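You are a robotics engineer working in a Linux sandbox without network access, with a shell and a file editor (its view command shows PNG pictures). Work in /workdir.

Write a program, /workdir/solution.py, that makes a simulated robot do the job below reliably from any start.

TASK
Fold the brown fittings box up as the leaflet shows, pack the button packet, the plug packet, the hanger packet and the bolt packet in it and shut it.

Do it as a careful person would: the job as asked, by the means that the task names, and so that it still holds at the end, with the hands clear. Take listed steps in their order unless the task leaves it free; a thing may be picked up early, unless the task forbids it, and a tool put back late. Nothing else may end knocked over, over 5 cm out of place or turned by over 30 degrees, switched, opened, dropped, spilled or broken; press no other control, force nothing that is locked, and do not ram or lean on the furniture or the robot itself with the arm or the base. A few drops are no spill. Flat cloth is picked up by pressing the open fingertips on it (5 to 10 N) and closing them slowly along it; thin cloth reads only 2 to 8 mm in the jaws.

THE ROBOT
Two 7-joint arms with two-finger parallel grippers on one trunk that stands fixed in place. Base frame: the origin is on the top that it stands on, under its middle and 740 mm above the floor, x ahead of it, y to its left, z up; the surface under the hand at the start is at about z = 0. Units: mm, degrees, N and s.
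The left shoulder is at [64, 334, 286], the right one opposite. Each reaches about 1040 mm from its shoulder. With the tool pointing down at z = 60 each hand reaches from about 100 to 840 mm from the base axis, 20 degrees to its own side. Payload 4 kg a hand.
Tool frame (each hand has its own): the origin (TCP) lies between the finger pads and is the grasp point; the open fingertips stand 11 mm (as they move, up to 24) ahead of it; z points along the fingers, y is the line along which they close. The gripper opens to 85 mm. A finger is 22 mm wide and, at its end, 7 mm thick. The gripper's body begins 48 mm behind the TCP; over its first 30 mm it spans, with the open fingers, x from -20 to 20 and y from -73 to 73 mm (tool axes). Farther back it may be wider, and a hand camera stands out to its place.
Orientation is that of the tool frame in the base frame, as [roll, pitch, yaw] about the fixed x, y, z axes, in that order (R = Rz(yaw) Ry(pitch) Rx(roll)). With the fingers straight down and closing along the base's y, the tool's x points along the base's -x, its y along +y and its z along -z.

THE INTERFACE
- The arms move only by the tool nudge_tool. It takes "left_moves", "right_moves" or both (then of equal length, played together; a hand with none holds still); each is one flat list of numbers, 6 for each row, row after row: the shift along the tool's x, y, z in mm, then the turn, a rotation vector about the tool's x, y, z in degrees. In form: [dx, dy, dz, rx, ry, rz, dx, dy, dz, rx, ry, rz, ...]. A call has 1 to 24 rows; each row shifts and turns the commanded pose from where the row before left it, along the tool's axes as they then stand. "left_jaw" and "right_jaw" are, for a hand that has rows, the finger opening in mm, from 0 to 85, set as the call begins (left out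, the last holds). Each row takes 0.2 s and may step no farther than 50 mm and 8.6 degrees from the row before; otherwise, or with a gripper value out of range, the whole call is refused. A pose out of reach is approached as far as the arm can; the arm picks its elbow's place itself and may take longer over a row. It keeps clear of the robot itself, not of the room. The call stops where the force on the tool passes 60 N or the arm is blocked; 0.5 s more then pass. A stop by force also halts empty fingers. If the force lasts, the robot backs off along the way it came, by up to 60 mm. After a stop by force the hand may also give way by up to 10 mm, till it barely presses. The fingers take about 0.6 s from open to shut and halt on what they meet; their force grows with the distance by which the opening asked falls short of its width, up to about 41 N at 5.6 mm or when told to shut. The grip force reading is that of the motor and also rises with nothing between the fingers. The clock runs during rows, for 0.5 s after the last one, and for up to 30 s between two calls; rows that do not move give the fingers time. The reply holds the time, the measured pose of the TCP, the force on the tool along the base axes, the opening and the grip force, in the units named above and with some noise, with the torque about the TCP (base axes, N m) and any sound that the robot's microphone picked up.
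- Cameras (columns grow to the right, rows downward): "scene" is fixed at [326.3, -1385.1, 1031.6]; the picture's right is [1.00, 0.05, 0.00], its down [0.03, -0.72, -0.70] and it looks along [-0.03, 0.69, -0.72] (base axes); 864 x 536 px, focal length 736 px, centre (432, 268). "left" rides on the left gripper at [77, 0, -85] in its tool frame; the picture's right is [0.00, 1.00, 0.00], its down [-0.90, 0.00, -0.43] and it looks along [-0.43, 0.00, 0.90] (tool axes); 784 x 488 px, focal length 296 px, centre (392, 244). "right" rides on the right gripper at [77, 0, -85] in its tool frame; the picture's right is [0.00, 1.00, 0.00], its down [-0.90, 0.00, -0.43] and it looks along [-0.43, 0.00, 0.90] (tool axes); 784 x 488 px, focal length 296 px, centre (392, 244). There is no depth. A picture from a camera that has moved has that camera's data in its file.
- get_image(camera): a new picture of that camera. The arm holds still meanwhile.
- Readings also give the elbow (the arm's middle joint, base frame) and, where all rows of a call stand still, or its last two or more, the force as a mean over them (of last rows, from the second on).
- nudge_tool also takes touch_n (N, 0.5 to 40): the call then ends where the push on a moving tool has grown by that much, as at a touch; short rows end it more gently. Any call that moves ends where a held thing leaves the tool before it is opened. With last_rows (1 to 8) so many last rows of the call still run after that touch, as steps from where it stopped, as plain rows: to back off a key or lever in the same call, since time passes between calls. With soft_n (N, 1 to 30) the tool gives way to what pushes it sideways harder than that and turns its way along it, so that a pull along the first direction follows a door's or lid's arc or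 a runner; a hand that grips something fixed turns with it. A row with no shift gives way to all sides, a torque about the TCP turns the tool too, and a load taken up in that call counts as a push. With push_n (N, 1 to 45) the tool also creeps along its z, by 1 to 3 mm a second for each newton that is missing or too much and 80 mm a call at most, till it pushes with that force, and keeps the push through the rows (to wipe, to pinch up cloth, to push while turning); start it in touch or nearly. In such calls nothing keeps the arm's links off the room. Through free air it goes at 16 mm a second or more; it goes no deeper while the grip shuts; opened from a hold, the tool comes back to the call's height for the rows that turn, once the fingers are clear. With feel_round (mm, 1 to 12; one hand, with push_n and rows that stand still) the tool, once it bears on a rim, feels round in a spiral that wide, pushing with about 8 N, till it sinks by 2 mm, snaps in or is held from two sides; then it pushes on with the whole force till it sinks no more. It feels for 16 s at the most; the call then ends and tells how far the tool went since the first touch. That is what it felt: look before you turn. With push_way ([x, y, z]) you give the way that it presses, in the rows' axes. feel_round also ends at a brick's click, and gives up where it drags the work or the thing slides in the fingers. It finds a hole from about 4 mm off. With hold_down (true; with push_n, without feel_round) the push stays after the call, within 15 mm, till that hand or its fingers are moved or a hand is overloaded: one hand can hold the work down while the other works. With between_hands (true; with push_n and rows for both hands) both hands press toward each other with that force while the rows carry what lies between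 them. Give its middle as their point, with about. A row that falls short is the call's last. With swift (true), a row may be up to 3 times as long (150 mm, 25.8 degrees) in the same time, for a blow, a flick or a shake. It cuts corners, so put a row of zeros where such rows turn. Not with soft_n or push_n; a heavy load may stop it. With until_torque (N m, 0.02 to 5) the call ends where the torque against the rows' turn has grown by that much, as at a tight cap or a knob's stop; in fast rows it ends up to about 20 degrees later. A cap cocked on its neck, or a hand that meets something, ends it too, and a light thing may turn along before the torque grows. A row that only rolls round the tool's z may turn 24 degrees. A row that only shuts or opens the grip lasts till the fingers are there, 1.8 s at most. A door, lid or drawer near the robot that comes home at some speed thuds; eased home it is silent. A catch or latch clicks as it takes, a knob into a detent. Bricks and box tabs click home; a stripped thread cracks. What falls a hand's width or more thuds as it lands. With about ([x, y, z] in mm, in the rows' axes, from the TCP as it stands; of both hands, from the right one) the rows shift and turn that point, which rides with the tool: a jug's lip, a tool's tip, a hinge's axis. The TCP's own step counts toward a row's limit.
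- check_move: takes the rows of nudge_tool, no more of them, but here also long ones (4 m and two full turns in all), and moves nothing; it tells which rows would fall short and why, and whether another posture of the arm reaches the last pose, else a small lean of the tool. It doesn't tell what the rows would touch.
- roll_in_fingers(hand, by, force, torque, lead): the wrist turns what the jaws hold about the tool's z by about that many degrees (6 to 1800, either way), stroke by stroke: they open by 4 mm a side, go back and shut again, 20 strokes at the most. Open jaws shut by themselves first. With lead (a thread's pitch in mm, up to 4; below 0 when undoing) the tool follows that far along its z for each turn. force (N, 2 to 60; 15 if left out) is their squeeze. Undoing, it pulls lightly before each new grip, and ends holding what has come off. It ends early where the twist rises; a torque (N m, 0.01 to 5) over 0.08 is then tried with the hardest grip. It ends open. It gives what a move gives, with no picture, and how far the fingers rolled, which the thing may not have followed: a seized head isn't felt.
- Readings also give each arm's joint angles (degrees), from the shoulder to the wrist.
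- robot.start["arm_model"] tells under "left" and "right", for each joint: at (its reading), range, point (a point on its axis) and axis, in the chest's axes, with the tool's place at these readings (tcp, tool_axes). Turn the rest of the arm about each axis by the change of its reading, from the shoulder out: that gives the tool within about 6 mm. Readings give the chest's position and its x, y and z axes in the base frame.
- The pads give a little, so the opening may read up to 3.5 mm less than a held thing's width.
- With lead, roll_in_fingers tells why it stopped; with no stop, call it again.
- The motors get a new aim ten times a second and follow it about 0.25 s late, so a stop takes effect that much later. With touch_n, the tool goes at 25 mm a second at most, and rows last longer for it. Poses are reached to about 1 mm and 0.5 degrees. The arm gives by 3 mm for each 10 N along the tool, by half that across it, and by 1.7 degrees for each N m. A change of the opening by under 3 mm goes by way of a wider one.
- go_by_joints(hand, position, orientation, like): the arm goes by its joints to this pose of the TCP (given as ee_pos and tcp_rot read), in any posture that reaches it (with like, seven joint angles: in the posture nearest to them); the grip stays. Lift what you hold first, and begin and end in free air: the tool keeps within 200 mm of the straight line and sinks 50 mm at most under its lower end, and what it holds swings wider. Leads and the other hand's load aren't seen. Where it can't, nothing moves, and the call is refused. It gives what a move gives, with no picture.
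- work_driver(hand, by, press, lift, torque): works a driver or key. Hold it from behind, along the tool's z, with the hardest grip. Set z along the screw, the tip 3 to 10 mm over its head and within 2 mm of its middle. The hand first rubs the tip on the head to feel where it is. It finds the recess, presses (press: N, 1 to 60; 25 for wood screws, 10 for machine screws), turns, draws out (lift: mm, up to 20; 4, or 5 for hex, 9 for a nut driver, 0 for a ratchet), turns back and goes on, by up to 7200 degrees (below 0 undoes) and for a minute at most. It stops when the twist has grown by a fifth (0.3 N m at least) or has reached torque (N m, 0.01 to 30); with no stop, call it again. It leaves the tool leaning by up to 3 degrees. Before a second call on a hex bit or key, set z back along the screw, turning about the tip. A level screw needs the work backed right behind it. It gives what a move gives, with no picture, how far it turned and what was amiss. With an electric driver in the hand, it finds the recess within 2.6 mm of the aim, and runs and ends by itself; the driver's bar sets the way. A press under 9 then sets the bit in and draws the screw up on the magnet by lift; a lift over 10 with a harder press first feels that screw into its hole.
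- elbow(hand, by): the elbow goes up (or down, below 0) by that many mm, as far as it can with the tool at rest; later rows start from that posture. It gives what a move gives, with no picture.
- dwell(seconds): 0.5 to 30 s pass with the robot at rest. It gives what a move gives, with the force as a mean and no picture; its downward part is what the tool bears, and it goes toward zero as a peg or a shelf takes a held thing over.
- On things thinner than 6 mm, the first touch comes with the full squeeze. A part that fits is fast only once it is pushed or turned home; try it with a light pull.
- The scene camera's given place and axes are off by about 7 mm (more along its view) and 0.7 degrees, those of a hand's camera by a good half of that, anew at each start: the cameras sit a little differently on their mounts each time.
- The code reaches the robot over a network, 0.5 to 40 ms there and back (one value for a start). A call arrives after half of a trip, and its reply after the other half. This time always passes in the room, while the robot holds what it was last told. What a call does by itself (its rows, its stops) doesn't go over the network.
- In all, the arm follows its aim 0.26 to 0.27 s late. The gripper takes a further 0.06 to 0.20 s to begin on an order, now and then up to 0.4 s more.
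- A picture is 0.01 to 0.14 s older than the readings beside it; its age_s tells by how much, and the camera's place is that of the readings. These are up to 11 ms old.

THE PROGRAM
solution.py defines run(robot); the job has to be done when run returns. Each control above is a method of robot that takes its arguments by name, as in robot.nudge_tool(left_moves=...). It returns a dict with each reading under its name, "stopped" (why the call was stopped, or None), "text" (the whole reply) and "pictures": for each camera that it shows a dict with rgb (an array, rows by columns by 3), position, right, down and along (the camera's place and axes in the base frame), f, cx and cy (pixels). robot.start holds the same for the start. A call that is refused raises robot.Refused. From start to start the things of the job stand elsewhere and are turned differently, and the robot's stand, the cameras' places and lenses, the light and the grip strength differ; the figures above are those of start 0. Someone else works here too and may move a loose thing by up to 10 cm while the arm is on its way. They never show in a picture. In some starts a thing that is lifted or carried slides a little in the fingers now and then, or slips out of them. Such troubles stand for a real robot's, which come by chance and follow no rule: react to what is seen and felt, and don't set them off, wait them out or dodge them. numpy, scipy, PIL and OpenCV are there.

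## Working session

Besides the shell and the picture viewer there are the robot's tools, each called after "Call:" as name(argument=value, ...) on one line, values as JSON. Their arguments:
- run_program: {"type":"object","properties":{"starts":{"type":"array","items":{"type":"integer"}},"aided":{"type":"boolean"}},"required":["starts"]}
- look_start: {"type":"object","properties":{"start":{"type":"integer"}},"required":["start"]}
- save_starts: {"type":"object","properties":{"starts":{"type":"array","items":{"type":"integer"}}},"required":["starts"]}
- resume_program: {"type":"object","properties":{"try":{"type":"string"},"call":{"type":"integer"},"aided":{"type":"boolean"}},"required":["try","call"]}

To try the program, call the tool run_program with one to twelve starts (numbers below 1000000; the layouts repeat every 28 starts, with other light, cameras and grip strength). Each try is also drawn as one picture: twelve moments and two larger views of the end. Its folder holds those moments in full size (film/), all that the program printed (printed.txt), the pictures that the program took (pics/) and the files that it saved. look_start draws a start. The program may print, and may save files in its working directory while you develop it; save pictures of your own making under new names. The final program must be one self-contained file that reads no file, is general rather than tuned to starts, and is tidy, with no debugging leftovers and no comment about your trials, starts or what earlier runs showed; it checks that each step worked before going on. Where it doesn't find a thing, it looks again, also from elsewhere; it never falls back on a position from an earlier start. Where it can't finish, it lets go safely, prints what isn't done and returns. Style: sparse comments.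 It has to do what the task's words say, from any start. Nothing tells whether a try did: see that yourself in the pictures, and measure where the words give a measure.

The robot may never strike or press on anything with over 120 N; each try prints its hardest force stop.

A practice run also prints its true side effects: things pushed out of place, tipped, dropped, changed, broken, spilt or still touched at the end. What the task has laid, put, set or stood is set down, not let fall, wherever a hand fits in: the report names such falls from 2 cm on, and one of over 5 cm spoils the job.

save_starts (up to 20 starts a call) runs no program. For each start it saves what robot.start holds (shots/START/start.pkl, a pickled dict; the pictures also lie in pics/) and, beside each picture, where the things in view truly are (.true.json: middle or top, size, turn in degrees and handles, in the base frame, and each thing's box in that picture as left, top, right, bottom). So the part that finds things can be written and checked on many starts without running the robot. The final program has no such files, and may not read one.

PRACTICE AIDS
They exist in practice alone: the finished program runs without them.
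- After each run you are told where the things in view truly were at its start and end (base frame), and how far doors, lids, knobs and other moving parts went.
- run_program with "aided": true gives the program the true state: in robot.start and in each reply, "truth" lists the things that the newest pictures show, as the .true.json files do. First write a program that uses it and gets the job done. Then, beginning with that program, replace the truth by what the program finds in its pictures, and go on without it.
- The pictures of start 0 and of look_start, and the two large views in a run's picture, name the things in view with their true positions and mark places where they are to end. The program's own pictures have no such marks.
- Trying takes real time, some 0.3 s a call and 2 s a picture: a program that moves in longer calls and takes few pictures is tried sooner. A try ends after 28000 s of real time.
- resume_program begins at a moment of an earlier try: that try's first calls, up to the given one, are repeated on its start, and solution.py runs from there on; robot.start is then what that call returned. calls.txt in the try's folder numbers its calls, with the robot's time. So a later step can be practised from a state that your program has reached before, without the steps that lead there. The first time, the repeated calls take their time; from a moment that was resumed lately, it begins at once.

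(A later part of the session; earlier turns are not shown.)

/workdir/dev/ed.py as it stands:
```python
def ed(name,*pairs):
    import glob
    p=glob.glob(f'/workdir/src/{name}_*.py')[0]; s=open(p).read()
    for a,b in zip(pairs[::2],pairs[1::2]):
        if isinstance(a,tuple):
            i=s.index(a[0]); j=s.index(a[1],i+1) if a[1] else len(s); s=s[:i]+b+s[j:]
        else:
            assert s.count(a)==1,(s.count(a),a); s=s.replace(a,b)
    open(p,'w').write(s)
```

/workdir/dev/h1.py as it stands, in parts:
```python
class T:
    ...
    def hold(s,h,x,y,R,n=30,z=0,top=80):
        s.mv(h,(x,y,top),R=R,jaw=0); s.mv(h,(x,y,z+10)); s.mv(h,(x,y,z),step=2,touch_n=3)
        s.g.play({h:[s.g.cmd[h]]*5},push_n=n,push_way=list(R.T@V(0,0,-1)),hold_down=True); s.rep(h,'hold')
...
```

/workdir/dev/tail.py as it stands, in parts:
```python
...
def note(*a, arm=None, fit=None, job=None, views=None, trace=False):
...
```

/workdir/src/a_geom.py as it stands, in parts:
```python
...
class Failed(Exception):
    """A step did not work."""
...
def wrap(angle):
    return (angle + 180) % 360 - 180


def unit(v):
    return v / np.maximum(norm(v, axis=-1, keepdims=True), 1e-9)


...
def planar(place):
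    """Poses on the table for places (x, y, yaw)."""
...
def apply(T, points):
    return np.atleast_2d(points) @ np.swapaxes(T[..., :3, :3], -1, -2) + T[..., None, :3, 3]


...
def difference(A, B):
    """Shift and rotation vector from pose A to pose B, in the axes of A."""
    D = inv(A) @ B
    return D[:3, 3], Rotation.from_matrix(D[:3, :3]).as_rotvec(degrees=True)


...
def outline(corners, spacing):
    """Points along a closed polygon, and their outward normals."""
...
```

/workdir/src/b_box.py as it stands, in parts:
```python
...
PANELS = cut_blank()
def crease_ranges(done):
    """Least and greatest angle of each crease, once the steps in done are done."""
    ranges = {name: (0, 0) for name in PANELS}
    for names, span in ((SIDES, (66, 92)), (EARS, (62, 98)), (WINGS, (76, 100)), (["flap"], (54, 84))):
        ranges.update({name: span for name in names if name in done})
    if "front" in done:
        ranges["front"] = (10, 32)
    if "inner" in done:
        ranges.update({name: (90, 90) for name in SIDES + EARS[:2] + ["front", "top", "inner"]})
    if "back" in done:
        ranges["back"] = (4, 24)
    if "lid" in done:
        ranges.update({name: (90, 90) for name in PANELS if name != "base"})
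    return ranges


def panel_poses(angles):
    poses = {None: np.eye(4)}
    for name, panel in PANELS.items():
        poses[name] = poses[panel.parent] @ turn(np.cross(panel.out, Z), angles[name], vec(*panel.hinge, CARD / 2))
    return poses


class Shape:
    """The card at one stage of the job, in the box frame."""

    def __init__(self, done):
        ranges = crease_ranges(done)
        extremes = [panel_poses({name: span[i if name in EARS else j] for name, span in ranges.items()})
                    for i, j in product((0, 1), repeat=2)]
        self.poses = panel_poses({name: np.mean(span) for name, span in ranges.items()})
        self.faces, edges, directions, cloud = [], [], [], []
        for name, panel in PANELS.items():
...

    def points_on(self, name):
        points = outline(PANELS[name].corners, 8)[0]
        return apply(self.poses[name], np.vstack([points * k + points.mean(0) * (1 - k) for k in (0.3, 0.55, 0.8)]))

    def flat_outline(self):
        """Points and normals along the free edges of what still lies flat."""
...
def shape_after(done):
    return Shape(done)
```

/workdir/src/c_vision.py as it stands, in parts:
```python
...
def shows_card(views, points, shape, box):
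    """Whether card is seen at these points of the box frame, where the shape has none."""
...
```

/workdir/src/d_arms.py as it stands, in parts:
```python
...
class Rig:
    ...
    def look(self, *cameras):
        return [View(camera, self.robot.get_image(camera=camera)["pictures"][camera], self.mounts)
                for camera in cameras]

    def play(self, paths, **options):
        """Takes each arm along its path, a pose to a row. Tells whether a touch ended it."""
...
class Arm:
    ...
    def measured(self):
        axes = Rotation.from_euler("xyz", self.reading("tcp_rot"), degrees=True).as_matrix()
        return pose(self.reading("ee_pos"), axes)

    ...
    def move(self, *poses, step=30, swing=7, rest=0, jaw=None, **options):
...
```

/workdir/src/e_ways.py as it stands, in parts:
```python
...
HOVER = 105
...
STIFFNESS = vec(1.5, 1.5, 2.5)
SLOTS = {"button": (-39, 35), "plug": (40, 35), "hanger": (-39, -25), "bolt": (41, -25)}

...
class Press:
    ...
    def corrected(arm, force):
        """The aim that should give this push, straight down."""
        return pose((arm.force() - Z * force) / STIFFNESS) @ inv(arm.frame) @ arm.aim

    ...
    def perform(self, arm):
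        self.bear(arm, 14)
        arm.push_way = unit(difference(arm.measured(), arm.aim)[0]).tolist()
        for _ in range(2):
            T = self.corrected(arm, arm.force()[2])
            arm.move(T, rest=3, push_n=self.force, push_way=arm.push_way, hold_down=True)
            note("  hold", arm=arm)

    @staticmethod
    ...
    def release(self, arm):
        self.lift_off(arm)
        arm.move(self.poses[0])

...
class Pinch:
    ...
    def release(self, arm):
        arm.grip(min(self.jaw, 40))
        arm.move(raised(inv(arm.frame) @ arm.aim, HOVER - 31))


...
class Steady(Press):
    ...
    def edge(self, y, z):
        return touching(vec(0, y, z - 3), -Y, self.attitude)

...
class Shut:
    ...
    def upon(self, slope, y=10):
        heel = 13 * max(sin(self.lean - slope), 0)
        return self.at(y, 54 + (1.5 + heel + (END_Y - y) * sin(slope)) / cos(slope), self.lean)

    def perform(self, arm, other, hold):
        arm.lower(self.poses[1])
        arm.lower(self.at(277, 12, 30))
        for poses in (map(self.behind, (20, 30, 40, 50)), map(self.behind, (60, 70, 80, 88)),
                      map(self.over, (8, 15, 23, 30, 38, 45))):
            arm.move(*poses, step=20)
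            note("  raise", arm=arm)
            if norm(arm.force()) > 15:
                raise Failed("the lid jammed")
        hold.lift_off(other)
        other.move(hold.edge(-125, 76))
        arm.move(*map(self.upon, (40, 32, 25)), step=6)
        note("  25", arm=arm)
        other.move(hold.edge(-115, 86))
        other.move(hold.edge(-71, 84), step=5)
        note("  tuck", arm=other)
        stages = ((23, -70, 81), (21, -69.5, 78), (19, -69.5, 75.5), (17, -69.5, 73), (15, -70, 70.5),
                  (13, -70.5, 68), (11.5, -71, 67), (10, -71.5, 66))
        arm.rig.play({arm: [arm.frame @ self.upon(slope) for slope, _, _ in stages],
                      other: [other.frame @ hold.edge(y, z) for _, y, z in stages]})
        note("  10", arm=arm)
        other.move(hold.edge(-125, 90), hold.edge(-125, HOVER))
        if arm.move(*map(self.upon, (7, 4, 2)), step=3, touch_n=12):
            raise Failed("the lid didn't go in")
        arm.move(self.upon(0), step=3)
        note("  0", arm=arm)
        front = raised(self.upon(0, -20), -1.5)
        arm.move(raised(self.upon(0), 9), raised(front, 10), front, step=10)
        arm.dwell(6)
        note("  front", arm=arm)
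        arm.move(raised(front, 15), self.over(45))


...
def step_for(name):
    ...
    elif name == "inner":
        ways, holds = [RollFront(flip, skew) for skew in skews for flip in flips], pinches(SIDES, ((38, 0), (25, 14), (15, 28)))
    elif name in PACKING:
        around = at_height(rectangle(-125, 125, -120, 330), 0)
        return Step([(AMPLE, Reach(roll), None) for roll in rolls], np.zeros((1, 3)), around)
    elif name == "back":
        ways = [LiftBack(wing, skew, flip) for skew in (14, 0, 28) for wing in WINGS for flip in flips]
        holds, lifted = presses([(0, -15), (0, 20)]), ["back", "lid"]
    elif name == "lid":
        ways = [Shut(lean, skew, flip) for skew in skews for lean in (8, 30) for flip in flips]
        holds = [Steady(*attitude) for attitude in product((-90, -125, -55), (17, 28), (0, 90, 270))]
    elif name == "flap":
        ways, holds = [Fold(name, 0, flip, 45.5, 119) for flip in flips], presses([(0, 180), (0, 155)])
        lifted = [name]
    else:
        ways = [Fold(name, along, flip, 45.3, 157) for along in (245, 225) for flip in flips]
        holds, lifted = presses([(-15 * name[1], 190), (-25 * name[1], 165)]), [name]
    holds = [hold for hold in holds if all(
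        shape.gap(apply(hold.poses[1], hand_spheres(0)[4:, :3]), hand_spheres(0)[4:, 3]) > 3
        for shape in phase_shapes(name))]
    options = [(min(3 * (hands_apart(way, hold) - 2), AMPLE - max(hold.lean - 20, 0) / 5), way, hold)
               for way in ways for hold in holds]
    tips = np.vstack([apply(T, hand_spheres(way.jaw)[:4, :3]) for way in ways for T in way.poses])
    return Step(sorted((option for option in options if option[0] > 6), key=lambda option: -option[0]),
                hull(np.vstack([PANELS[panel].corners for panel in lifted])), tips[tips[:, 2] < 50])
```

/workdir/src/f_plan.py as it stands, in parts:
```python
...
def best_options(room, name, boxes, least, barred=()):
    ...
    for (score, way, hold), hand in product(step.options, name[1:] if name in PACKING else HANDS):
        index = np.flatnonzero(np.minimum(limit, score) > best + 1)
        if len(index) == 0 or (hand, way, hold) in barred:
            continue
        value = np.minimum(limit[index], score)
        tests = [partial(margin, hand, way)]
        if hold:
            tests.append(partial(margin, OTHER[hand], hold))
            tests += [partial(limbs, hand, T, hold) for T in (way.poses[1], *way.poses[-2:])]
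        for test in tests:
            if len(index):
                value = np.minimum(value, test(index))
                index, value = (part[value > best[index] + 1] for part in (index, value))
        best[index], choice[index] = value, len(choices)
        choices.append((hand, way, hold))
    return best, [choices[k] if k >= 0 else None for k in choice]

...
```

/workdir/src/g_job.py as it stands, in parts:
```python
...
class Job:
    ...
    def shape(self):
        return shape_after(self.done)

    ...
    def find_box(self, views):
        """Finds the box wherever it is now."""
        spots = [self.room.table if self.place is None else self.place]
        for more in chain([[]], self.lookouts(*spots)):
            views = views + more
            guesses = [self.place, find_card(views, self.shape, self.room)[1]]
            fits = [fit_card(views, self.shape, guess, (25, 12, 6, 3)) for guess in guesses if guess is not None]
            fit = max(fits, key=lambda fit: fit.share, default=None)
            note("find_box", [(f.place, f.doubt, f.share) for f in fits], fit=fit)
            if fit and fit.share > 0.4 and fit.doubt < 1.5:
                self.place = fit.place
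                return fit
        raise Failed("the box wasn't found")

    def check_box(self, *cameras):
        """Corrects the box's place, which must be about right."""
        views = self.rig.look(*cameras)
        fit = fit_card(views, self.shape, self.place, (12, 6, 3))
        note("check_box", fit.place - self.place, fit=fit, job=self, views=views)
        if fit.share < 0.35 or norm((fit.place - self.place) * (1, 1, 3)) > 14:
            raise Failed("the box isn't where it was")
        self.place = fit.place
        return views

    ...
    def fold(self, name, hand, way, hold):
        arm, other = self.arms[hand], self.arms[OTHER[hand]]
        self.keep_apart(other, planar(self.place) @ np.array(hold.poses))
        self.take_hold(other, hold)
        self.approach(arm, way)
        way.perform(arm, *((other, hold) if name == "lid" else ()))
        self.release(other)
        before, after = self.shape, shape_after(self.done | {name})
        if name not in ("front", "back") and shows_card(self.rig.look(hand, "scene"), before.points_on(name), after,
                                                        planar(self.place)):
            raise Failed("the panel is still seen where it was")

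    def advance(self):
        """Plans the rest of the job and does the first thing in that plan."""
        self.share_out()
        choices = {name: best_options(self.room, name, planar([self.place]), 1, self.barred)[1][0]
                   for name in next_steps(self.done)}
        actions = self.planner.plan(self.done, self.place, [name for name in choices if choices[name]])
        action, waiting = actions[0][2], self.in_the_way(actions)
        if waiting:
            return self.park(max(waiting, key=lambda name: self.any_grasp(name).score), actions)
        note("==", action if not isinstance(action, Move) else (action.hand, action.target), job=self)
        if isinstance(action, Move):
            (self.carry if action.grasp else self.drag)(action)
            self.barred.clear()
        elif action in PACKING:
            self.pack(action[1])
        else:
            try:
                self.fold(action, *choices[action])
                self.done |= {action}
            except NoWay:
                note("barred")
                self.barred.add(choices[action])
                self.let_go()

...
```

```bash
cd /workdir && python3 - <<'E'
exec(open('/workdir/dev/ed.py').read())
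ed('f','(way.poses[1], *way.poses[-2:])','way.poses[:2] + way.poses[-2:]')
ed('e','''        arm.push_way = unit(difference(arm.measured(), arm.aim)[0]).tolist()
        for _ in range(2):
            T = self.corrected(arm, arm.force()[2])
            arm.move(T, rest=3, push_n=self.force, push_way=arm.push_way, hold_down=True)
            note("  hold", arm=arm)
''','''        strain = difference(arm.measured(), arm.aim)[0]
        arm.push_way = unit(strain).tolist()
        # A stretched arm is soft, and counts as blocked if it gives by too much.
        force = min(self.force, max(24 * arm.force()[2] / norm(strain), 23))
        for _ in range(2):
            T = self.corrected(arm, arm.force()[2])
            arm.move(T, rest=3, push_n=float(force), push_way=arm.push_way, hold_down=True)
            note("  hold", force, arm=arm)
            if arm.force()[2] < force - 3:
                break
''',
'45.3, 157)','45.3, 161)',
'{"button": (-39, 35), "plug": (40, 35), "hanger": (-39, -25), "bolt": (41, -25)}','{"button": (-37, 35), "plug": (38, 35), "hanger": (-36, -25), "bolt": (40, -25)}',
('''        other.move(hold.edge(-125, 76))
''','''        arm.move(self.upon(0), step=3)'''),'''        other.move(hold.edge(-125, 76))
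        if not any(self.tuck(arm, other, hold, deeper) for deeper in (0, 5, 10)):
            raise Failed("the lid didn't go in")
''',
'''    def perform(self, arm, other, hold):
''','''    def tuck(self, arm, other, hold, deeper):
        arm.move(*map(self.upon, (40, 32, 25)), step=6)
        note("  25", arm=arm)
        other.move(hold.edge(-115, 86))
        other.move(hold.edge(deeper - 69, 84), step=5)
        note("  tuck", arm=other)
        stages = ((23, -68, 81), (21, -67, 78), (19, -66, 75.5), (17, -65.5, 73), (15, -65, 70.5), (13, -65, 68),
                  (11.5, -65.5, 67), (10, -66, 66))
        arm.rig.play({arm: [arm.frame @ self.upon(slope) for slope, _, _ in stages],
                      other: [other.frame @ hold.edge(y + deeper, z) for _, y, z in stages]})
        note("  10", arm=arm)
        note("  10", arm=other)
        other.move(hold.edge(-125, 90), hold.edge(-125, HOVER))
        return arm.force()[2] < 12 and not arm.move(*map(self.upon, (7, 4, 2)), step=3, touch_n=12)

    def perform(self, arm, other, hold):
''')
ed('b','''    if "lid" in done:
''','''    if "lid crease" in done:
        ranges["lid"] = (0, 55)
    if "lid" in done:
''',
'''    def points_on(self, name):
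        points = outline(PANELS[name].corners, 8)[0]
        return apply(self.poses[name], np.vstack([points * k + points.mean(0) * (1 - k) for k in (0.3, 0.55, 0.8)]))

''','',
'''class Shape:
''','''def points_on(name, poses):
    points = outline(PANELS[name].corners, 8)[0]
    return apply(poses[name], np.vstack([points * k + points.mean(0) * (1 - k) for k in (0.3, 0.55, 0.8)]))


def sprung_lids():
    """Points on the lid and its flap where they stand if the box springs open."""
    for back, lid in ((10, 45), (45, 50), (75, 56), (88, 68)):
        poses = panel_poses(dict.fromkeys(PANELS, 0) | {"back": back, "lid": lid, "flap": 66})
        yield from (points_on(name, poses) for name in ("lid", "flap"))


class Shape:
''')
ed('g',('''        way.perform(arm, *((other, hold)''','''    def advance'''),'''        if name == "lid":
            self.done |= {"lid crease"}
            way.perform(arm, other, hold)
            vacated = sprung_lids()
        else:
            way.perform(arm)
            vacated = [] if name in ("front", "back") else [points_on(name, self.shape.poses)]
        self.release(other)
        views, after = self.rig.look(hand, "scene") if vacated else [], shape_after(self.done | {name})
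        if any(shows_card(views, points, after, planar(self.place)) for points in vacated):
            raise Failed("the panel didn't stay folded")

''',
'''            fit = max(fits, key=lambda fit: fit.share, default=None)
''','''            fit = max(fits, key=lambda fit: fit.share - 0.25 * self.turned_round(fit), default=None)
''',
'''    def check_box(self''','''    def turned_round(self, fit):
        return self.place is not None and abs(wrap(fit.place[2] - self.place[2])) > 70

    def check_box(self''')
E
sed -n '/^class Planner/,$p' src/f_plan.py; sed -n '1,/^def best_options/p' src/f_plan.py; grep -n "flat_outline" src/*.py
```

```text
class Planner:
    """Finds the fewest moves of the box that give every step room, on a grid of places."""
    CELL = vec(20, 20, 10)

    def __init__(self, room, place):
        self.room = room
        self.corner = place - self.CELL * np.round((place - (-300, -900, 0)) / self.CELL)
        places = np.moveaxis(np.mgrid[:56, :91, :36], 0, -1) * self.CELL + self.corner
        middle, balance = np.moveaxis(apply(planar(places), vec((0, 0, 0), (0, 90, 0))), -2, 0)
        self.used = (room.on_table(middle) > 70) & (room.on_table(balance) > 60) & (room.furniture_gap(middle) > 85)
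        self.places = places[self.used]
        self.boxes = planar(self.places)

    def spread(self, values, outside):
        grid = np.full(self.used.shape, outside, values.dtype)
        grid[self.used] = values
        return grid

    def cells_from(self, place):
        off = self.places - place
        return norm(np.column_stack([off[:, :2], wrap(off[:, 2])]) / self.CELL, axis=1)

    @cache
    def box_margin(self, shape):
        return np.min([self.room.furniture_gap(apply(self.boxes, point)) for point in shape.shadow]
                      + [self.room.trunk_gap(apply(self.boxes, point + Z * RIM)) for point in shape.standing], 0)[:, 0]

    def free(self, shapes):
        return np.min([self.box_margin(shape) for shape in shapes], 0)

    @cache
    def step_cost(self, name):
        shapes = [shape_after(frozenset({name}))] if name in SIDES else phase_shapes(name)
        cost = np.full(len(self.boxes), np.inf)
        index = np.flatnonzero(self.free(shapes) > LEAST)
        margin = best_options(self.room, name, self.boxes[index], LEAST)[0]
        overhang = np.maximum(-self.room.on_table(apply(self.boxes[index], shapes[0].shadow)), 0).max(1)
        cost[index] = np.where(margin > LEAST, crowding(margin) + 0.001 * overhang, np.inf)
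        return cost

    @staticmethod
    @cache
    def wall_grasps(name):
        return list(product(HANDS, pinches([name], CARRY_GRIPS)))

    def grasps(self, done):
        """The hands and pinches that can move the box. Before a wall stands it is dragged, which is (None, None)."""
        walls = [side for side in SIDES if side in done] + ["front"] * ("inner" in done)
        return sum(map(self.wall_grasps, walls), []) or [(None, None)]

    @cache
    def grasp_margin(self, hand, grasp):
        if grasp:
            return self.room.margin(hand, self.boxes, grasp.poses, grasp.jaw)
        best = np.where(self.free(self.shapes(frozenset())) > LEAST, 0.0, AMPLE)
        for press, hand in product(DRAGS, HANDS):
            index = np.flatnonzero(best < AMPLE)
            best[index] = np.maximum(best[index], self.room.margin(hand, self.boxes[index], press.poses, 0))
        return best

    @cache
    def regions(self, shapes, hand, grasp):
        """Labels that are the same for places which one grasp can move the box between; 0 where it can't."""
        grid = self.spread(np.minimum(self.grasp_margin(hand, grasp), self.free(shapes)) > LEAST, False)
        links = ndimage.generate_binary_structure(3, 1)
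        links[1, 1, ::2] = grasp is not None
        labels, count = ndimage.label(np.dstack([grid, grid[..., 0]]), links)
        seam = np.zeros((count + 1,) * 2, bool)
        seam[labels[..., 0], labels[..., -1]] = True
        return connected_components(seam, directed=False)[1][labels[..., :-1][self.used]]

    @staticmethod
    def shapes(done):
        if done.issuperset(SIDES):
            return tuple(phase_shapes(next_steps(done)[0]))
        return (shape_after(done.intersection(SIDES)),)

    @cache
    def cost_to_finish(self, done):
        if not next_steps(done):
            return np.zeros(len(self.places))
        cost = np.min([self.step_cost(name) + self.cost_to_finish(done | {name}) for name in next_steps(done)], 0)
        for hand, grasp in self.grasps(done) * 3:
            labels = self.regions(self.shapes(done), hand, grasp)
            least = np.full(labels.max() + 1, np.inf)
            np.minimum.at(least, labels, cost)
            cost = np.minimum(cost, np.where(labels > 0, 1 + least[labels], np.inf))
        return cost

    def entry(self, done, place, hand, grasp):
        """The label of the grasp's region at or beside a place."""
        labels, distance = self.regions(self.shapes(done), hand, grasp), self.cells_from(place)
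        nearest = np.where(labels > 0, distance, np.inf).argmin()
        return labels[nearest] if distance[nearest] < (1.8 if grasp else 4) else 0

    def best_move(self, done, place, away):
        best, distance = Move(np.inf), self.cells_from(place)
        for hand, grasp in self.grasps(done):
            margin = self.room.margin(hand, planar([place]), grasp.poses, grasp.jaw)[0] if grasp else AMPLE
            label = self.entry(done, place, hand, grasp) if margin > 0 else 0
            if label:
                cost = np.where(self.regions(self.shapes(done), hand, grasp) == label, self.cost_to_finish(done), np.inf)
                cost += 1 + 0.002 * distance + 0.2 * (crowding(margin) + crowding(self.grasp_margin(hand, grasp)))
                cost += (0.001 * grasp.lean if grasp else 0) + 5 * (away & (distance < 0.25))
                if cost.min() < best.cost:
                    best = Move(cost.min(), hand, grasp, self.places[cost.argmin()])
        return best

    def plan(self, done, place, possible):
        """The steps and moves that finish the job, each with what is done before it and where the box then is."""
        actions = []
        while next_steps(done):
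            cell = self.cells_from(place).argmin()
            costs = {name: self.step_cost(name)[cell] + self.cost_to_finish(done | {name})[cell]
                     for name in (next_steps(done) if actions else possible)}
            name, move = min(costs, key=costs.get, default=None), self.best_move(done, place, not costs)
            stay = costs.get(name, np.inf)
            if min(stay, move.cost) == np.inf or len(actions) > 50:
                raise Failed("there is no room for the remaining steps")
            if stay <= move.cost:
                actions.append((done, place, name))
                done |= {name}
            else:
                actions.append((done, place, move._replace(path=self.path(done, place, move))))
                place = move.target
        return actions

    def path(self, done, place, move):
        """Places from here to the move's target, close together."""
        margin = np.minimum(self.grasp_margin(move.hand, move.grasp), self.free(self.shapes(done)))
        margin = self.spread(np.float32(np.clip(margin, -20, AMPLE)), -20)
        toll = np.where(margin > LEAST, 1 + 10 * crowding(margin), 300).astype(np.float32)
        steps = [sign * step for step in np.eye(3, dtype=int)[:3 if move.grasp else 2] for sign in (1, -1)]
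        cell, goal = (np.round((end - self.corner) / self.CELL).astype(int) for end in (place, move.target))
        goal[2] = goal[2] if move.grasp else cell[2]
        far = np.full(margin.shape, np.inf, np.float32)
        far[tuple(goal % far.shape)] = 0
        for _ in range(140):
            far = np.minimum(far, toll + np.min([np.roll(far, step, (0, 1, 2)) for step in steps], 0))
        trail = [(place - self.corner) / self.CELL, cell]
        while far[tuple(trail[-1] % far.shape)] > 0:
            trail.append(min((trail[-1] + step for step in steps), key=lambda to: far[tuple(to % far.shape)]))

        def margins(cells):
            return ndimage.map_coordinates(margin, np.transpose(cells), order=1, mode="grid-wrap")

        kept, along = [0], margins(trail)
        while kept[-1] < len(trail) - 1:
            i = kept[-1]
            kept.append(next((j for j in range(len(trail) - 1, i + 1, -1) if (
                margins(np.linspace(trail[i], trail[j], j - i + 1)) > np.minimum(along[i:j + 1], 16) - 2).all()), i + 1))
        legs = [np.linspace(trail[i], trail[j], 2 + int(norm((trail[j] - trail[i]) * (1.3, 1.3, 3))))[1:]
                for i, j in zip(kept, kept[1:])]
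        return self.corner + self.CELL * np.vstack(trail[:1] + legs)


# ---------------------------------------------------------------- planning where to do each step

LEAST = 5
Move = namedtuple("Move", "cost hand grasp target path", defaults=[None] * 4)
DRAGS = presses([(0, 0), (0, -120), (0, 210)], rolls=(0, 180))
CARRY_GRIPS = ((0, 0), (15, 28), (-15, -28))


def next_steps(done):
    return next(filter(None, ([name for name in phase if name not in done] for phase in PHASES)), [])


def crowding(margin):
    """The cost of working with little room to spare, where moving the box costs 1."""
    return 0.6 * (np.maximum(AMPLE - margin, 0) / AMPLE) ** 2


def best_options(room, name, boxes, least, barred=()):
src/b_box.py:107:    def flat_outline(self):
src/c_vision.py:106:    return match_outline(views, brownness, *shape.flat_outline(), np.arange(-180, 180, 2.0),
```

```bash
cd /workdir && ./build fails=3 && ./fk 3 27 | cut -c1-400
```

```text
2047 lines
Traceback (most recent call last):
  File "/workdir/dev/fake.py", line 48, in <module>
    try: J.finish()
         ~~~~~~~~^^
  File "/workdir/src/g_job.py", line 437, in finish
    self.advance()
    ~~~~~~~~~~~~^^
  File "/workdir/src/g_job.py", line 419, in advance
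    self.fold(action, *choices[action])
    ~~~~~~~~~^^^^^^^^^^^^^^^^^^^^^^^^^^
  File "/workdir/src/g_job.py", line 397, in fold
    self.release(other)
    ~~~~~~~~~~~~^^^^^^^
  File "/workdir/src/g_job.py", line 166, in release
    self.holding.pop(arm.hand).release(arm)
    ~~~~~~~~~~~~~~~~~~~~~~~~~~~~~~~~~~^^^^^
  File "/workdir/src/e_ways.py", line 100, in release
    self.lift_off(arm)
    ~~~~~~~~~~~~~^^^^^
  File "/workdir/src/e_ways.py", line 93, in lift_off
    arm.move(rest=3, push_n=2, push_way=arm.push_way)
                                        ^^^^^^^^^^^^
AttributeError: 'Arm' object has no attribute 'push_way'
Traceback (most recent call last):
  File "/workdir/dev/fake.py", line 48, in <module>
    try: J.finish()
         ~~~~~~~~^^
  File "/workdir/src/g_job.py", line 437, in finish
    self.advance()
    ~~~~~~~~~~~~^^
  File "/workdir/src/g_job.py", line 419, in advance
    self.fold(action, *choices[action])
    ~~~~~~~~~^^^^^^^^^^^^^^^^^^^^^^^^^^
  File "/workdir/src/g_job.py", line 397, in fold
    self.release(other)
    ~~~~~~~~~~~~^^^^^^^
  File "/workdir/src/g_job.py", line 166, in release
    self.holding.pop(arm.hand).release(arm)
    ~~~~~~~~~~~~~~~~~~~~~~~~~~~~~~~~~~^^^^^
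  File "/workdir/src/e_ways.py", line 100, in release
    self.lift_off(arm)
    ~~~~~~~~~~~~~^^^^^
  File "/workdir/src/e_ways.py", line 93, in lift_off
    arm.move(rest=3, push_n=2, push_way=arm.push_way)
                                        ^^^^^^^^^^^^
AttributeError: 'Arm' object has no attribute 'push_way'
[ WARN:0@0.016] global loadsave.cpp:275 findDecoder imread_('/tmp/fk27.png'): can't open/read file: check file path/integrity
Traceback (most recent call last):
  File "<stdin>", line 3, in <module>
ValueError: all the input arrays must have same number of dimensions, but the array at index 0 has 3 dimension(s) and the array at index 1 has 1 dimension(s)
```

Call:
run_program(starts=[0,3,4,5,6,7,8,11,13,14,17,24], aided=true)

```text
start 0: the program ran to its end; ended at 1129 s after 585 calls; force stops 0; side effects: none; picture: runs/058_start0/film.png
truly, at the start (base frame, mm): brown fittings box middle [217.0, -437.0, 2.0], turned 53.0 degrees; button packet middle [585.0, -492.0, 10.0], turned 41.0 degrees; brown fittings box inside top [215.0, -436.0, 3.0], turned 53.0 degrees; plug packet middle [488.0, -420.0, 9.0], turned 123.0 degrees; hanger packet middle [540.0, -742.0, 9.0], turned 122.0 degrees; bolt packet middle [510.0, -569.0, 9.0], turned 84.0 degrees; box leaflet middle [493.0, -165.0, 133.0], turned -45.0 degrees; brown fittings box inner wall middle [351.0, -537.0, 2.0], turned to -0.0 degrees (shut 90.0, open 0.0); brown fittings box wall top middle [327.0, -519.0, 2.0], turned to -0.0 degrees (shut 90.0, open 0.0); brown fittings box front wall middle [303.0, -501.0, 2.0], turned to -0.0 degrees (shut 90.0, open 0.0); brown fittings box right front ear middle [370.0, -410.0, 2.0], turned to -0.0 degrees (shut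 90.0, open 0.0); brown fittings box left front ear middle [235.0, -592.0, 2.0], turned to -0.0 degrees (shut 90.0, open 0.0); brown fittings box right side middle [284.0, -346.0, 2.0], turned to -0.0 degrees (shut 90.0, open 0.0); brown fittings box right back ear middle [198.0, -282.0, 2.0], turned to 0.0 degrees (shut 90.0, open 0.0); brown fittings box left side middle [149.0, -527.0, 2.0], turned to -0.0 degrees (shut 90.0, open 0.0)
truly, at the end (base frame, mm): brown fittings box middle [272.0, -345.0, 2.0], turned -151.0 degrees; button packet middle [659.0, -500.0, 10.0], turned 0.0 degrees; brown fittings box inside top [272.0, -347.0, 3.0], turned -151.0 degrees; plug packet middle [720.0, -400.0, 9.0], turned 0.0 degrees; hanger packet middle [200.0, 0.0, 9.0], turned 120.0 degrees; bolt packet middle [659.0, -620.0, 9.0], turned 0.0 degrees; brown fittings box lid flap middle [417.0, -604.0, 22.0], turned to 65.6 degrees (shut 90.0, open 0.0); brown fittings box lid middle [375.0, -529.0, 2.0], turned to 0.0 degrees (shut 90.0, open 0.0); brown fittings box back wall middle [325.0, -439.0, 2.0], turned to -0.0 degrees (shut 90.0, open 0.0); brown fittings box left back ear middle [363.0, -389.0, 29.0], turned to 80.8 degrees (shut 90.0, open 0.0); brown fittings box right back ear middle [262.0, -446.0, 28.0], turned to 79.7 degrees (shut 90.0, open 0.0); brown fittings box right lid wing middle [306.0, -572.0, 22.0], turned to 91.1 degrees (shut 90.0, open 0.0); brown fittings box left lid wing middle [449.0, -491.0, 22.0], turned to 87.8 degrees (shut 90.0, open 0.0); brown fittings box left side middle [347.0, -302.0, 28.0], turned to 88.7 degrees (shut 90.0, open 0.0); brown fittings box right side middle [196.0, -388.0, 28.0], turned to 89.1 degrees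 (shut 90.0, open 0.0); brown fittings box wall top middle [233.0, -277.0, 55.0], turned to 80.8 degrees (shut 90.0, open 0.0)
truly, parts that move: brown fittings box inner wall turns from 90 (shut) to 0 (open) degrees: -0 at the start, -0 to 110.3 on the way, 98.4 at the end; brown fittings box wall top turns from 90 (shut) to 0 (open) degrees: -0 at the start, -0 to 96.2 on the way, 80.8 at the end; brown fittings box front wall turns from 90 (shut) to 0 (open) degrees: -0 at the start, -0 to 91.2 on the way, 89.5 at the end; brown fittings box right front ear turns from 90 (shut) to 0 (open) degrees: -0 at the start, -0 to 139.6 on the way, 89.6 at the end; brown fittings box left front ear turns from 90 (shut) to 0 (open) degrees: -0 at the start, -0 to 137.2 on the way, 89.6 at the end; brown fittings box right side turns from 90 (shut) to 0 (open) degrees: -0 at the start, -0 to 124.3 on the way, 89.1 at the end; brown fittings box right back ear turns from 90 (shut) to 0 (open) degrees: 0 at the start, -1 to 138.5 on the way, 79.7 at the end; brown fittings box left side turns from 90 (shut) to 0 (open) degrees: -0 at the start, -0 to 128.8 on the way, 88.7 at the end
Trying again: the card's edge slipped off the finger
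Trying again: the card's edge slipped off the finger

start 3: the program ran to its end; ended at 1361 s after 684 calls; force stops 0; side effects: none; picture: runs/058_start3/film.png
truly, at the start (base frame, mm): brown fittings box middle [154.0, -134.0, 2.0], turned -175.0 degrees; button packet middle [244.0, 314.0, 10.0], turned -127.0 degrees; brown fittings box inside top [154.0, -136.0, 3.0], turned -175.0 degrees; plug packet middle [23.0, 110.0, 9.0], turned 16.0 degrees; hanger packet middle [185.0, 173.0, 9.0], turned -147.0 degrees; bolt packet middle [80.0, 187.0, 9.0], turned -4.0 degrees; brown fittings box left front ear middle [258.0, -17.0, 2.0], turned to -0.0 degrees (shut 90.0, open 0.0); brown fittings box left side middle [267.0, -125.0, 2.0], turned to -0.0 degrees (shut 90.0, open 0.0); brown fittings box wall top middle [143.0, 4.0, 2.0], turned to -0.0 degrees (shut 90.0, open 0.0); brown fittings box front wall middle [145.0, -26.0, 2.0], turned to -0.0 degrees (shut 90.0, open 0.0); brown fittings box inner wall middle [140.0, 33.0, 2.0], turned to -0.0 degrees (shut 90.0, open 0.0); brown fittings box left back ear middle [276.0, -232.0, 2.0], turned to 0.0 degrees (shut 90.0, open 0.0); brown fittings box back wall middle [163.0, -242.0, 2.0], turned to -0.0 degrees (shut 90.0, open 0.0)
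truly, at the end (base frame, mm): brown fittings box middle [273.0, 70.0, 2.0], turned 175.0 degrees; button packet middle [306.0, 31.0, 13.0], turned -4.0 degrees; brown fittings box inside top [273.0, 69.0, 3.0], turned 175.0 degrees; plug packet middle [234.0, 37.0, 12.0], turned -5.0 degrees; hanger packet middle [312.0, 92.0, 12.0], turned 176.0 degrees; bolt packet middle [235.0, 97.0, 12.0], turned 175.0 degrees; brown fittings box lid middle [273.0, 63.0, 54.0], turned to 92.6 degrees (shut 90.0, open 0.0); brown fittings box wall top middle [280.0, 149.0, 55.0], turned to 83.2 degrees (shut 90.0, open 0.0); brown fittings box front wall middle [280.0, 152.0, 28.0], turned to 89.5 degrees (shut 90.0, open 0.0); brown fittings box inner wall middle [280.0, 145.0, 29.0], turned to 95.9 degrees (shut 90.0, open 0.0); brown fittings box lid flap middle [279.0, 140.0, 32.0], turned to 87.1 degrees (shut 90.0, open 0.0); brown fittings box left front ear middle [337.0, 144.0, 28.0], turned to 89.6 degrees (shut 90.0, open 0.0); brown fittings box back wall middle [267.0, -12.0, 28.0], turned to 87.6 degrees (shut 90.0, open 0.0); brown fittings box left lid wing middle [355.0, 60.0, 34.0], turned to 89.1 degrees (shut 90.0, open 0.0); brown fittings box left back ear middle [324.0, -13.0, 28.0], turned to 89.6 degrees (shut 90.0, open 0.0); brown fittings box left side middle [360.0, 63.0, 28.0], turned to 89.3 degrees (shut 90.0, open 0.0)
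truly, parts that move: brown fittings box left front ear turns from 90 (shut) to 0 (open) degrees: -0 at the start, -0 to 142.3 on the way, 89.6 at the end; brown fittings box left side turns from 90 (shut) to 0 (open) degrees: -0 at the start, -0 to 132.4 on the way, 89.3 at the end; brown fittings box wall top turns from 90 (shut) to 0 (open) degrees: -0 at the start, -0 to 97.3 on the way, 83.2 at the end; brown fittings box front wall turns from 90 (shut) to 0 (open) degrees: -0 at the start, -0 to 91.2 on the way, 89.5 at the end; brown fittings box inner wall turns from 90 (shut) to 0 (open) degrees: -0 at the start, -0 to 108.4 on the way, 95.9 at the end; brown fittings box left back ear turns from 90 (shut) to 0 (open) degrees: 0 at the start, -0.1 to 140.9 on the way, 89.6 at the end; brown fittings box back wall turns from 90 (shut) to 0 (open) degrees: -0 at the start, -0.2 to 90.5 on the way, 87.6 at the end; brown fittings box right front ear turns from 90 (shut) to 0 (open) degrees: -0 at the start, -0 to 140.6 on the way, 89.6 at the end
Trying again: the bolt packet isn't between the fingers
Trying again: stopped in row 6 (right hand): the held thing left the tool; the commanded pose is now the measured one

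start 4: the program ran to its end; ended at 1312 s after 666 calls; force stops 0; side effects: none; picture: runs/058_start4/film.png
truly, at the start (base frame, mm): brown fittings box middle [182.0, -139.0, 2.0], turned -150.0 degrees; button packet middle [53.0, 126.0, 10.0], turned -151.0 degrees; brown fittings box inside top [183.0, -140.0, 3.0], turned -150.0 degrees; plug packet middle [149.0, 244.0, 9.0], turned 112.0 degrees; hanger packet middle [291.0, 228.0, 9.0], turned -129.0 degrees; bolt packet middle [192.0, 109.0, 9.0], turned 97.0 degrees; brown fittings box left side middle [280.0, -81.0, 2.0], turned to -0.0 degrees (shut 90.0, open 0.0); brown fittings box left back ear middle [334.0, -174.0, 2.0], turned to 0.0 degrees (shut 90.0, open 0.0); brown fittings box left front ear middle [225.0, 11.0, 2.0], turned to -0.0 degrees (shut 90.0, open 0.0); brown fittings box left lid wing middle [380.0, -272.0, 2.0], turned to 0.0 degrees (shut 90.0, open 0.0); brown fittings box back wall middle [237.0, -232.0, 2.0], turned to -0.0 degrees (shut 90.0, open 0.0); brown fittings box lid middle [290.0, -321.0, 2.0], turned to -0.0 degrees (shut 90.0, open 0.0); brown fittings box front wall middle [128.0, -45.0, 2.0], turned to -0.0 degrees (shut 90.0, open 0.0); brown fittings box wall top middle [112.0, -20.0, 2.0], turned to -0.0 degrees (shut 90.0, open 0.0); brown fittings box inner wall middle [97.0, 6.0, 2.0], turned to -0.0 degrees (shut 90.0, open 0.0)
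truly, at the end (base frame, mm): brown fittings box middle [241.0, 107.0, 2.0], turned -179.0 degrees; button packet middle [277.0, 70.0, 13.0], turned 0.0 degrees; plug packet middle [200.0, 71.0, 12.0], turned 1.0 degrees; brown fittings box lid middle [241.0, 100.0, 53.0], turned to 93.1 degrees (shut 90.0, open 0.0); brown fittings box wall top middle [240.0, 186.0, 55.0], turned to 81.3 degrees (shut 90.0, open 0.0); brown fittings box front wall middle [240.0, 189.0, 28.0], turned to 89.5 degrees (shut 90.0, open 0.0); brown fittings box inner wall middle [240.0, 182.0, 29.0], turned to 97.8 degrees (shut 90.0, open 0.0); brown fittings box lid flap middle [240.0, 177.0, 30.0], turned to 86.7 degrees (shut 90.0, open 0.0); brown fittings box left front ear middle [297.0, 186.0, 28.0], turned to 89.6 degrees (shut 90.0, open 0.0); brown fittings box left lid wing middle [323.0, 104.0, 33.0], turned to 88.0 degrees (shut 90.0, open 0.0); brown fittings box back wall middle [242.0, 24.0, 28.0], turned to 87.7 degrees (shut 90.0, open 0.0); brown fittings box left side middle [327.0, 108.0, 28.0], turned to 89.4 degrees (shut 90.0, open 0.0); brown fittings box left back ear middle [299.0, 29.0, 28.0], turned to 89.6 degrees (shut 90.0, open 0.0); brown fittings box right side middle [154.0, 106.0, 28.0], turned to 89.4 degrees (shut 90.0, open 0.0); brown fittings box right back ear middle [184.0, 28.0, 28.0], turned to 89.6 degrees (shut 90.0, open 0.0)
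truly, parts that move: brown fittings box left side turns from 90 (shut) to 0 (open) degrees: -0 at the start, -0 to 131.1 on the way, 89.4 at the end; brown fittings box left back ear turns from 90 (shut) to 0 (open) degrees: 0 at the start, 0 to 141.5 on the way, 89.6 at the end; brown fittings box left front ear turns from 90 (shut) to 0 (open) degrees: -0 at the start, -0 to 140.4 on the way, 89.6 at the end; brown fittings box left lid wing turns from 90 (shut) to 0 (open) degrees: 0 at the start, 0 to 149.9 on the way, 88 at the end; brown fittings box back wall turns from 90 (shut) to 0 (open) degrees: -0 at the start, -0.2 to 90.5 on the way, 87.7 at the end; brown fittings box lid turns from 90 (shut) to 0 (open) degrees: -0 at the start, -5.9 to 93.1 on the way, 93.1 at the end; brown fittings box front wall turns from 90 (shut) to 0 (open) degrees: -0 at the start, -0 to 91.1 on the way, 89.5 at the end; brown fittings box wall top turns from 90 (shut) to 0 (open) degrees: -0 at the start, -0.1 to 97.8 on the way, 81.3 at the end
Trying again: something was in the right hand's way

start 5: the program ran to its end; ended at 860 s after 434 calls; force stops 0; side effects: none; picture: runs/058_start5/film.png
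truly, at the start (base frame, mm): brown fittings box middle [260.0, -448.0, 2.0], turned 32.0 degrees; button packet middle [477.0, -369.0, 10.0], turned -180.0 degrees; brown fittings box inside top [259.0, -446.0, 3.0], turned 32.0 degrees; plug packet middle [547.0, -682.0, 9.0], turned 39.0 degrees; hanger packet middle [539.0, -538.0, 9.0], turned -112.0 degrees; bolt packet middle [389.0, -676.0, 9.0], turned 107.0 degrees; brown fittings box right front ear middle [413.0, -479.0, 2.0], turned to -0.0 degrees (shut 90.0, open 0.0); box leaflet middle [511.0, -147.0, 133.0], turned -49.0 degrees; brown fittings box right side middle [356.0, -388.0, 2.0], turned to -0.0 degrees (shut 90.0, open 0.0); brown fittings box front wall middle [318.0, -540.0, 2.0], turned to -0.0 degrees (shut 90.0, open 0.0); brown fittings box wall top middle [333.0, -565.0, 2.0], turned to -0.0 degrees (shut 90.0, open 0.0); brown fittings box inner wall middle [349.0, -590.0, 2.0], turned to -0.0 degrees (shut 90.0, open 0.0); brown fittings box right back ear middle [300.0, -297.0, 2.0], turned to 0.0 degrees (shut 90.0, open 0.0); brown fittings box back wall middle [203.0, -356.0, 2.0], turned to -0.0 degrees (shut 90.0, open 0.0); brown fittings box left front ear middle [221.0, -599.0, 2.0], turned to -0.0 degrees (shut 90.0, open 0.0); brown fittings box right lid wing middle [234.0, -211.0, 2.0], turned to 0.0 degrees (shut 90.0, open 0.0)
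truly, at the end (base frame, mm): brown fittings box middle [343.0, -343.0, 2.0], turned -139.0 degrees; button packet middle [701.0, -420.0, 10.0], turned 180.0 degrees; brown fittings box inside top [344.0, -344.0, 3.0], turned -139.0 degrees; hanger packet middle [700.0, -540.0, 9.0], turned -180.0 degrees; bolt packet middle [643.0, -620.0, 9.0], turned -1.0 degrees; brown fittings box inner wall middle [276.0, -267.0, 73.0], turned to 19.5 degrees (shut 90.0, open 0.0); brown fittings box wall top middle [268.0, -257.0, 47.0], turned to 48.1 degrees (shut 90.0, open 0.0); brown fittings box front wall middle [278.0, -269.0, 22.0], turned to 51.5 degrees (shut 90.0, open 0.0); brown fittings box right front ear middle [238.0, -325.0, 36.0], turned to 81.5 degrees (shut 90.0, open 0.0); brown fittings box left front ear middle [338.0, -238.0, 35.0], turned to 82.1 degrees (shut 90.0, open 0.0); brown fittings box right side middle [271.0, -405.0, 27.0], turned to 72.3 degrees (shut 90.0, open 0.0); brown fittings box right back ear middle [347.0, -450.0, 36.0], turned to 79.4 degrees (shut 90.0, open 0.0); brown fittings box left side middle [413.0, -281.0, 27.0], turned to 74.7 degrees (shut 90.0, open 0.0); brown fittings box back wall middle [414.0, -424.0, 2.0], turned to -0.0 degrees (shut 90.0, open 0.0); brown fittings box left back ear middle [447.0, -362.0, 35.0], turned to 80.4 degrees (shut 90.0, open 0.0); brown fittings box right lid wing middle [407.0, -572.0, 2.0], turned to 0.1 degrees (shut 90.0, open 0.0)
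truly, parts that move: brown fittings box right front ear turns from 90 (shut) to 0 (open) degrees: -0 at the start, -0 to 140 on the way, 81.5 at the end; brown fittings box right side turns from 90 (shut) to 0 (open) degrees: -0 at the start, -0 to 124 on the way, 72.3 at the end; brown fittings box front wall turns from 90 (shut) to 0 (open) degrees: -0 at the start, -0 to 91.3 on the way, 51.5 at the end; brown fittings box wall top turns from 90 (shut) to 0 (open) degrees: -0 at the start, -0 to 87.3 on the way, 48.1 at the end; brown fittings box inner wall turns from 90 (shut) to 0 (open) degrees: -0 at the start, -0 to 42.7 on the way, 19.5 at the end; brown fittings box right back ear turns from 90 (shut) to 0 (open) degrees: 0 at the start, 0 to 138.2 on the way, 79.4 at the end; brown fittings box back wall turns from 90 (shut) to 0 (open) degrees: -0 at the start, -0.3 to 0.3 on the way, -0 at the end; brown fittings box left front ear turns from 90 (shut) to 0 (open) degrees: -0 at the start, -0 to 140.8 on the way, 82.1 at the end
Trying again: the inner wall jammed
Trying again: the box isn't where it was

start 6: the program ran to its end; ended at 1047 s after 528 calls; force stops 0; side effects: none; picture: runs/058_start6/film.png
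truly, at the start (base frame, mm): brown fittings box middle [241.0, -414.0, 2.0], turned 30.0 degrees; button packet middle [479.0, -565.0, 10.0], turned -176.0 degrees; brown fittings box inside top [240.0, -412.0, 3.0], turned 30.0 degrees; plug packet middle [566.0, -431.0, 9.0], turned -162.0 degrees; hanger packet middle [441.0, -640.0, 9.0], turned 129.0 degrees; bolt packet middle [576.0, -637.0, 9.0], turned 71.0 degrees; box leaflet middle [492.0, -94.0, 133.0], turned -58.0 degrees; brown fittings box inner wall middle [324.0, -559.0, 2.0], turned to -0.0 degrees (shut 90.0, open 0.0); brown fittings box wall top middle [310.0, -534.0, 2.0], turned to -0.0 degrees (shut 90.0, open 0.0); brown fittings box right front ear middle [392.0, -450.0, 2.0], turned to -0.0 degrees (shut 90.0, open 0.0); brown fittings box front wall middle [295.0, -508.0, 2.0], turned to -0.0 degrees (shut 90.0, open 0.0); brown fittings box right lid wing middle [222.0, -177.0, 2.0], turned to 0.0 degrees (shut 90.0, open 0.0); brown fittings box right back ear middle [285.0, -264.0, 2.0], turned to 0.0 degrees (shut 90.0, open 0.0); brown fittings box left front ear middle [197.0, -564.0, 2.0], turned to -0.0 degrees (shut 90.0, open 0.0); brown fittings box right side middle [339.0, -357.0, 2.0], turned to -0.0 degrees (shut 90.0, open 0.0); brown fittings box lid middle [135.0, -231.0, 2.0], turned to 0.0 degrees (shut 90.0, open 0.0)
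truly, at the end (base frame, mm): brown fittings box middle [323.0, -349.0, 2.0], turned -139.0 degrees; button packet middle [722.0, -360.0, 10.0], turned 179.0 degrees; brown fittings box inside top [324.0, -351.0, 3.0], turned -139.0 degrees; plug packet middle [221.0, 0.0, 9.0], turned -180.0 degrees; hanger packet middle [618.0, -720.0, 9.0], turned 0.0 degrees; bolt packet middle [259.0, 122.0, 9.0], turned 120.0 degrees; brown fittings box left back ear middle [421.0, -373.0, 29.0], turned to 80.3 degrees (shut 90.0, open 0.0); brown fittings box back wall middle [394.0, -430.0, 2.0], turned to -0.0 degrees (shut 90.0, open 0.0); brown fittings box lid middle [462.0, -508.0, 2.0], turned to 0.0 degrees (shut 90.0, open 0.0); brown fittings box right back ear middle [335.0, -450.0, 28.0], turned to 79.6 degrees (shut 90.0, open 0.0); brown fittings box right lid wing middle [388.0, -578.0, 2.0], turned to 0.3 degrees (shut 90.0, open 0.0); brown fittings box left lid wing middle [541.0, -442.0, 2.0], turned to 0.3 degrees (shut 90.0, open 0.0); brown fittings box left side middle [388.0, -292.0, 28.0], turned to 88.7 degrees (shut 90.0, open 0.0); brown fittings box lid flap middle [528.0, -581.0, 2.0], turned to 0.0 degrees (shut 90.0, open 0.0); brown fittings box right side middle [258.0, -407.0, 28.0], turned to 89.6 degrees (shut 90.0, open 0.0); brown fittings box wall top middle [271.0, -291.0, 55.0], turned to 80.5 degrees (shut 90.0, open 0.0)
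truly, parts that move: brown fittings box inner wall turns from 90 (shut) to 0 (open) degrees: -0 at the start, -0 to 110.7 on the way, 98.6 at the end; brown fittings box wall top turns from 90 (shut) to 0 (open) degrees: -0 at the start, -0 to 97.1 on the way, 80.5 at the end; brown fittings box right front ear turns from 90 (shut) to 0 (open) degrees: -0 at the start, -0 to 136.2 on the way, 89.6 at the end; brown fittings box front wall turns from 90 (shut) to 0 (open) degrees: -0 at the start, -0.1 to 91.2 on the way, 89.5 at the end; brown fittings box right lid wing turns from 90 (shut) to 0 (open) degrees: 0 at the start, 0 to 0.6 on the way, 0.3 at the end; brown fittings box right back ear turns from 90 (shut) to 0 (open) degrees: 0 at the start, 0 to 137.9 on the way, 79.6 at the end; brown fittings box left front ear turns from 90 (shut) to 0 (open) degrees: -0 at the start, -0 to 139.7 on the way, 89.6 at the end; brown fittings box right side turns from 90 (shut) to 0 (open) degrees: -0 at the start, -0 to 124.9 on the way, 89.6 at the end
Trying again: the inner wall jammed
Trying again: the inner wall jammed

start 7: the program ran to its end; ended at 834 s after 413 calls; force stops 0; side effects: none; picture: runs/058_start7/film.png
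truly, at the start (base frame, mm): brown fittings box middle [237.0, -405.0, 2.0], turned 70.0 degrees; button packet middle [484.0, -587.0, 10.0], turned -177.0 degrees; brown fittings box inside top [236.0, -404.0, 3.0], turned 70.0 degrees; plug packet middle [651.0, -557.0, 9.0], turned 131.0 degrees; hanger packet middle [533.0, -411.0, 9.0], turned -35.0 degrees; bolt packet middle [385.0, -651.0, 9.0], turned 27.0 degrees; box leaflet middle [574.0, -183.0, 133.0], turned -57.0 degrees; brown fittings box inner wall middle [395.0, -463.0, 2.0], turned to -0.0 degrees (shut 90.0, open 0.0); brown fittings box wall top middle [367.0, -453.0, 2.0], turned to -0.0 degrees (shut 90.0, open 0.0); brown fittings box front wall middle [339.0, -443.0, 2.0], turned to -0.0 degrees (shut 90.0, open 0.0); brown fittings box right front ear middle [378.0, -336.0, 2.0], turned to -0.0 degrees (shut 90.0, open 0.0); brown fittings box left front ear middle [299.0, -548.0, 2.0], turned to -0.0 degrees (shut 90.0, open 0.0); brown fittings box right side middle [277.0, -299.0, 2.0], turned to -0.0 degrees (shut 90.0, open 0.0); brown fittings box left side middle [198.0, -511.0, 2.0], turned to 0.0 degrees (shut 90.0, open 0.0); brown fittings box right back ear middle [176.0, -262.0, 2.0], turned to 0.0 degrees (shut 90.0, open 0.0); brown fittings box back wall middle [136.0, -367.0, 2.0], turned to -0.0 degrees (shut 90.0, open 0.0)
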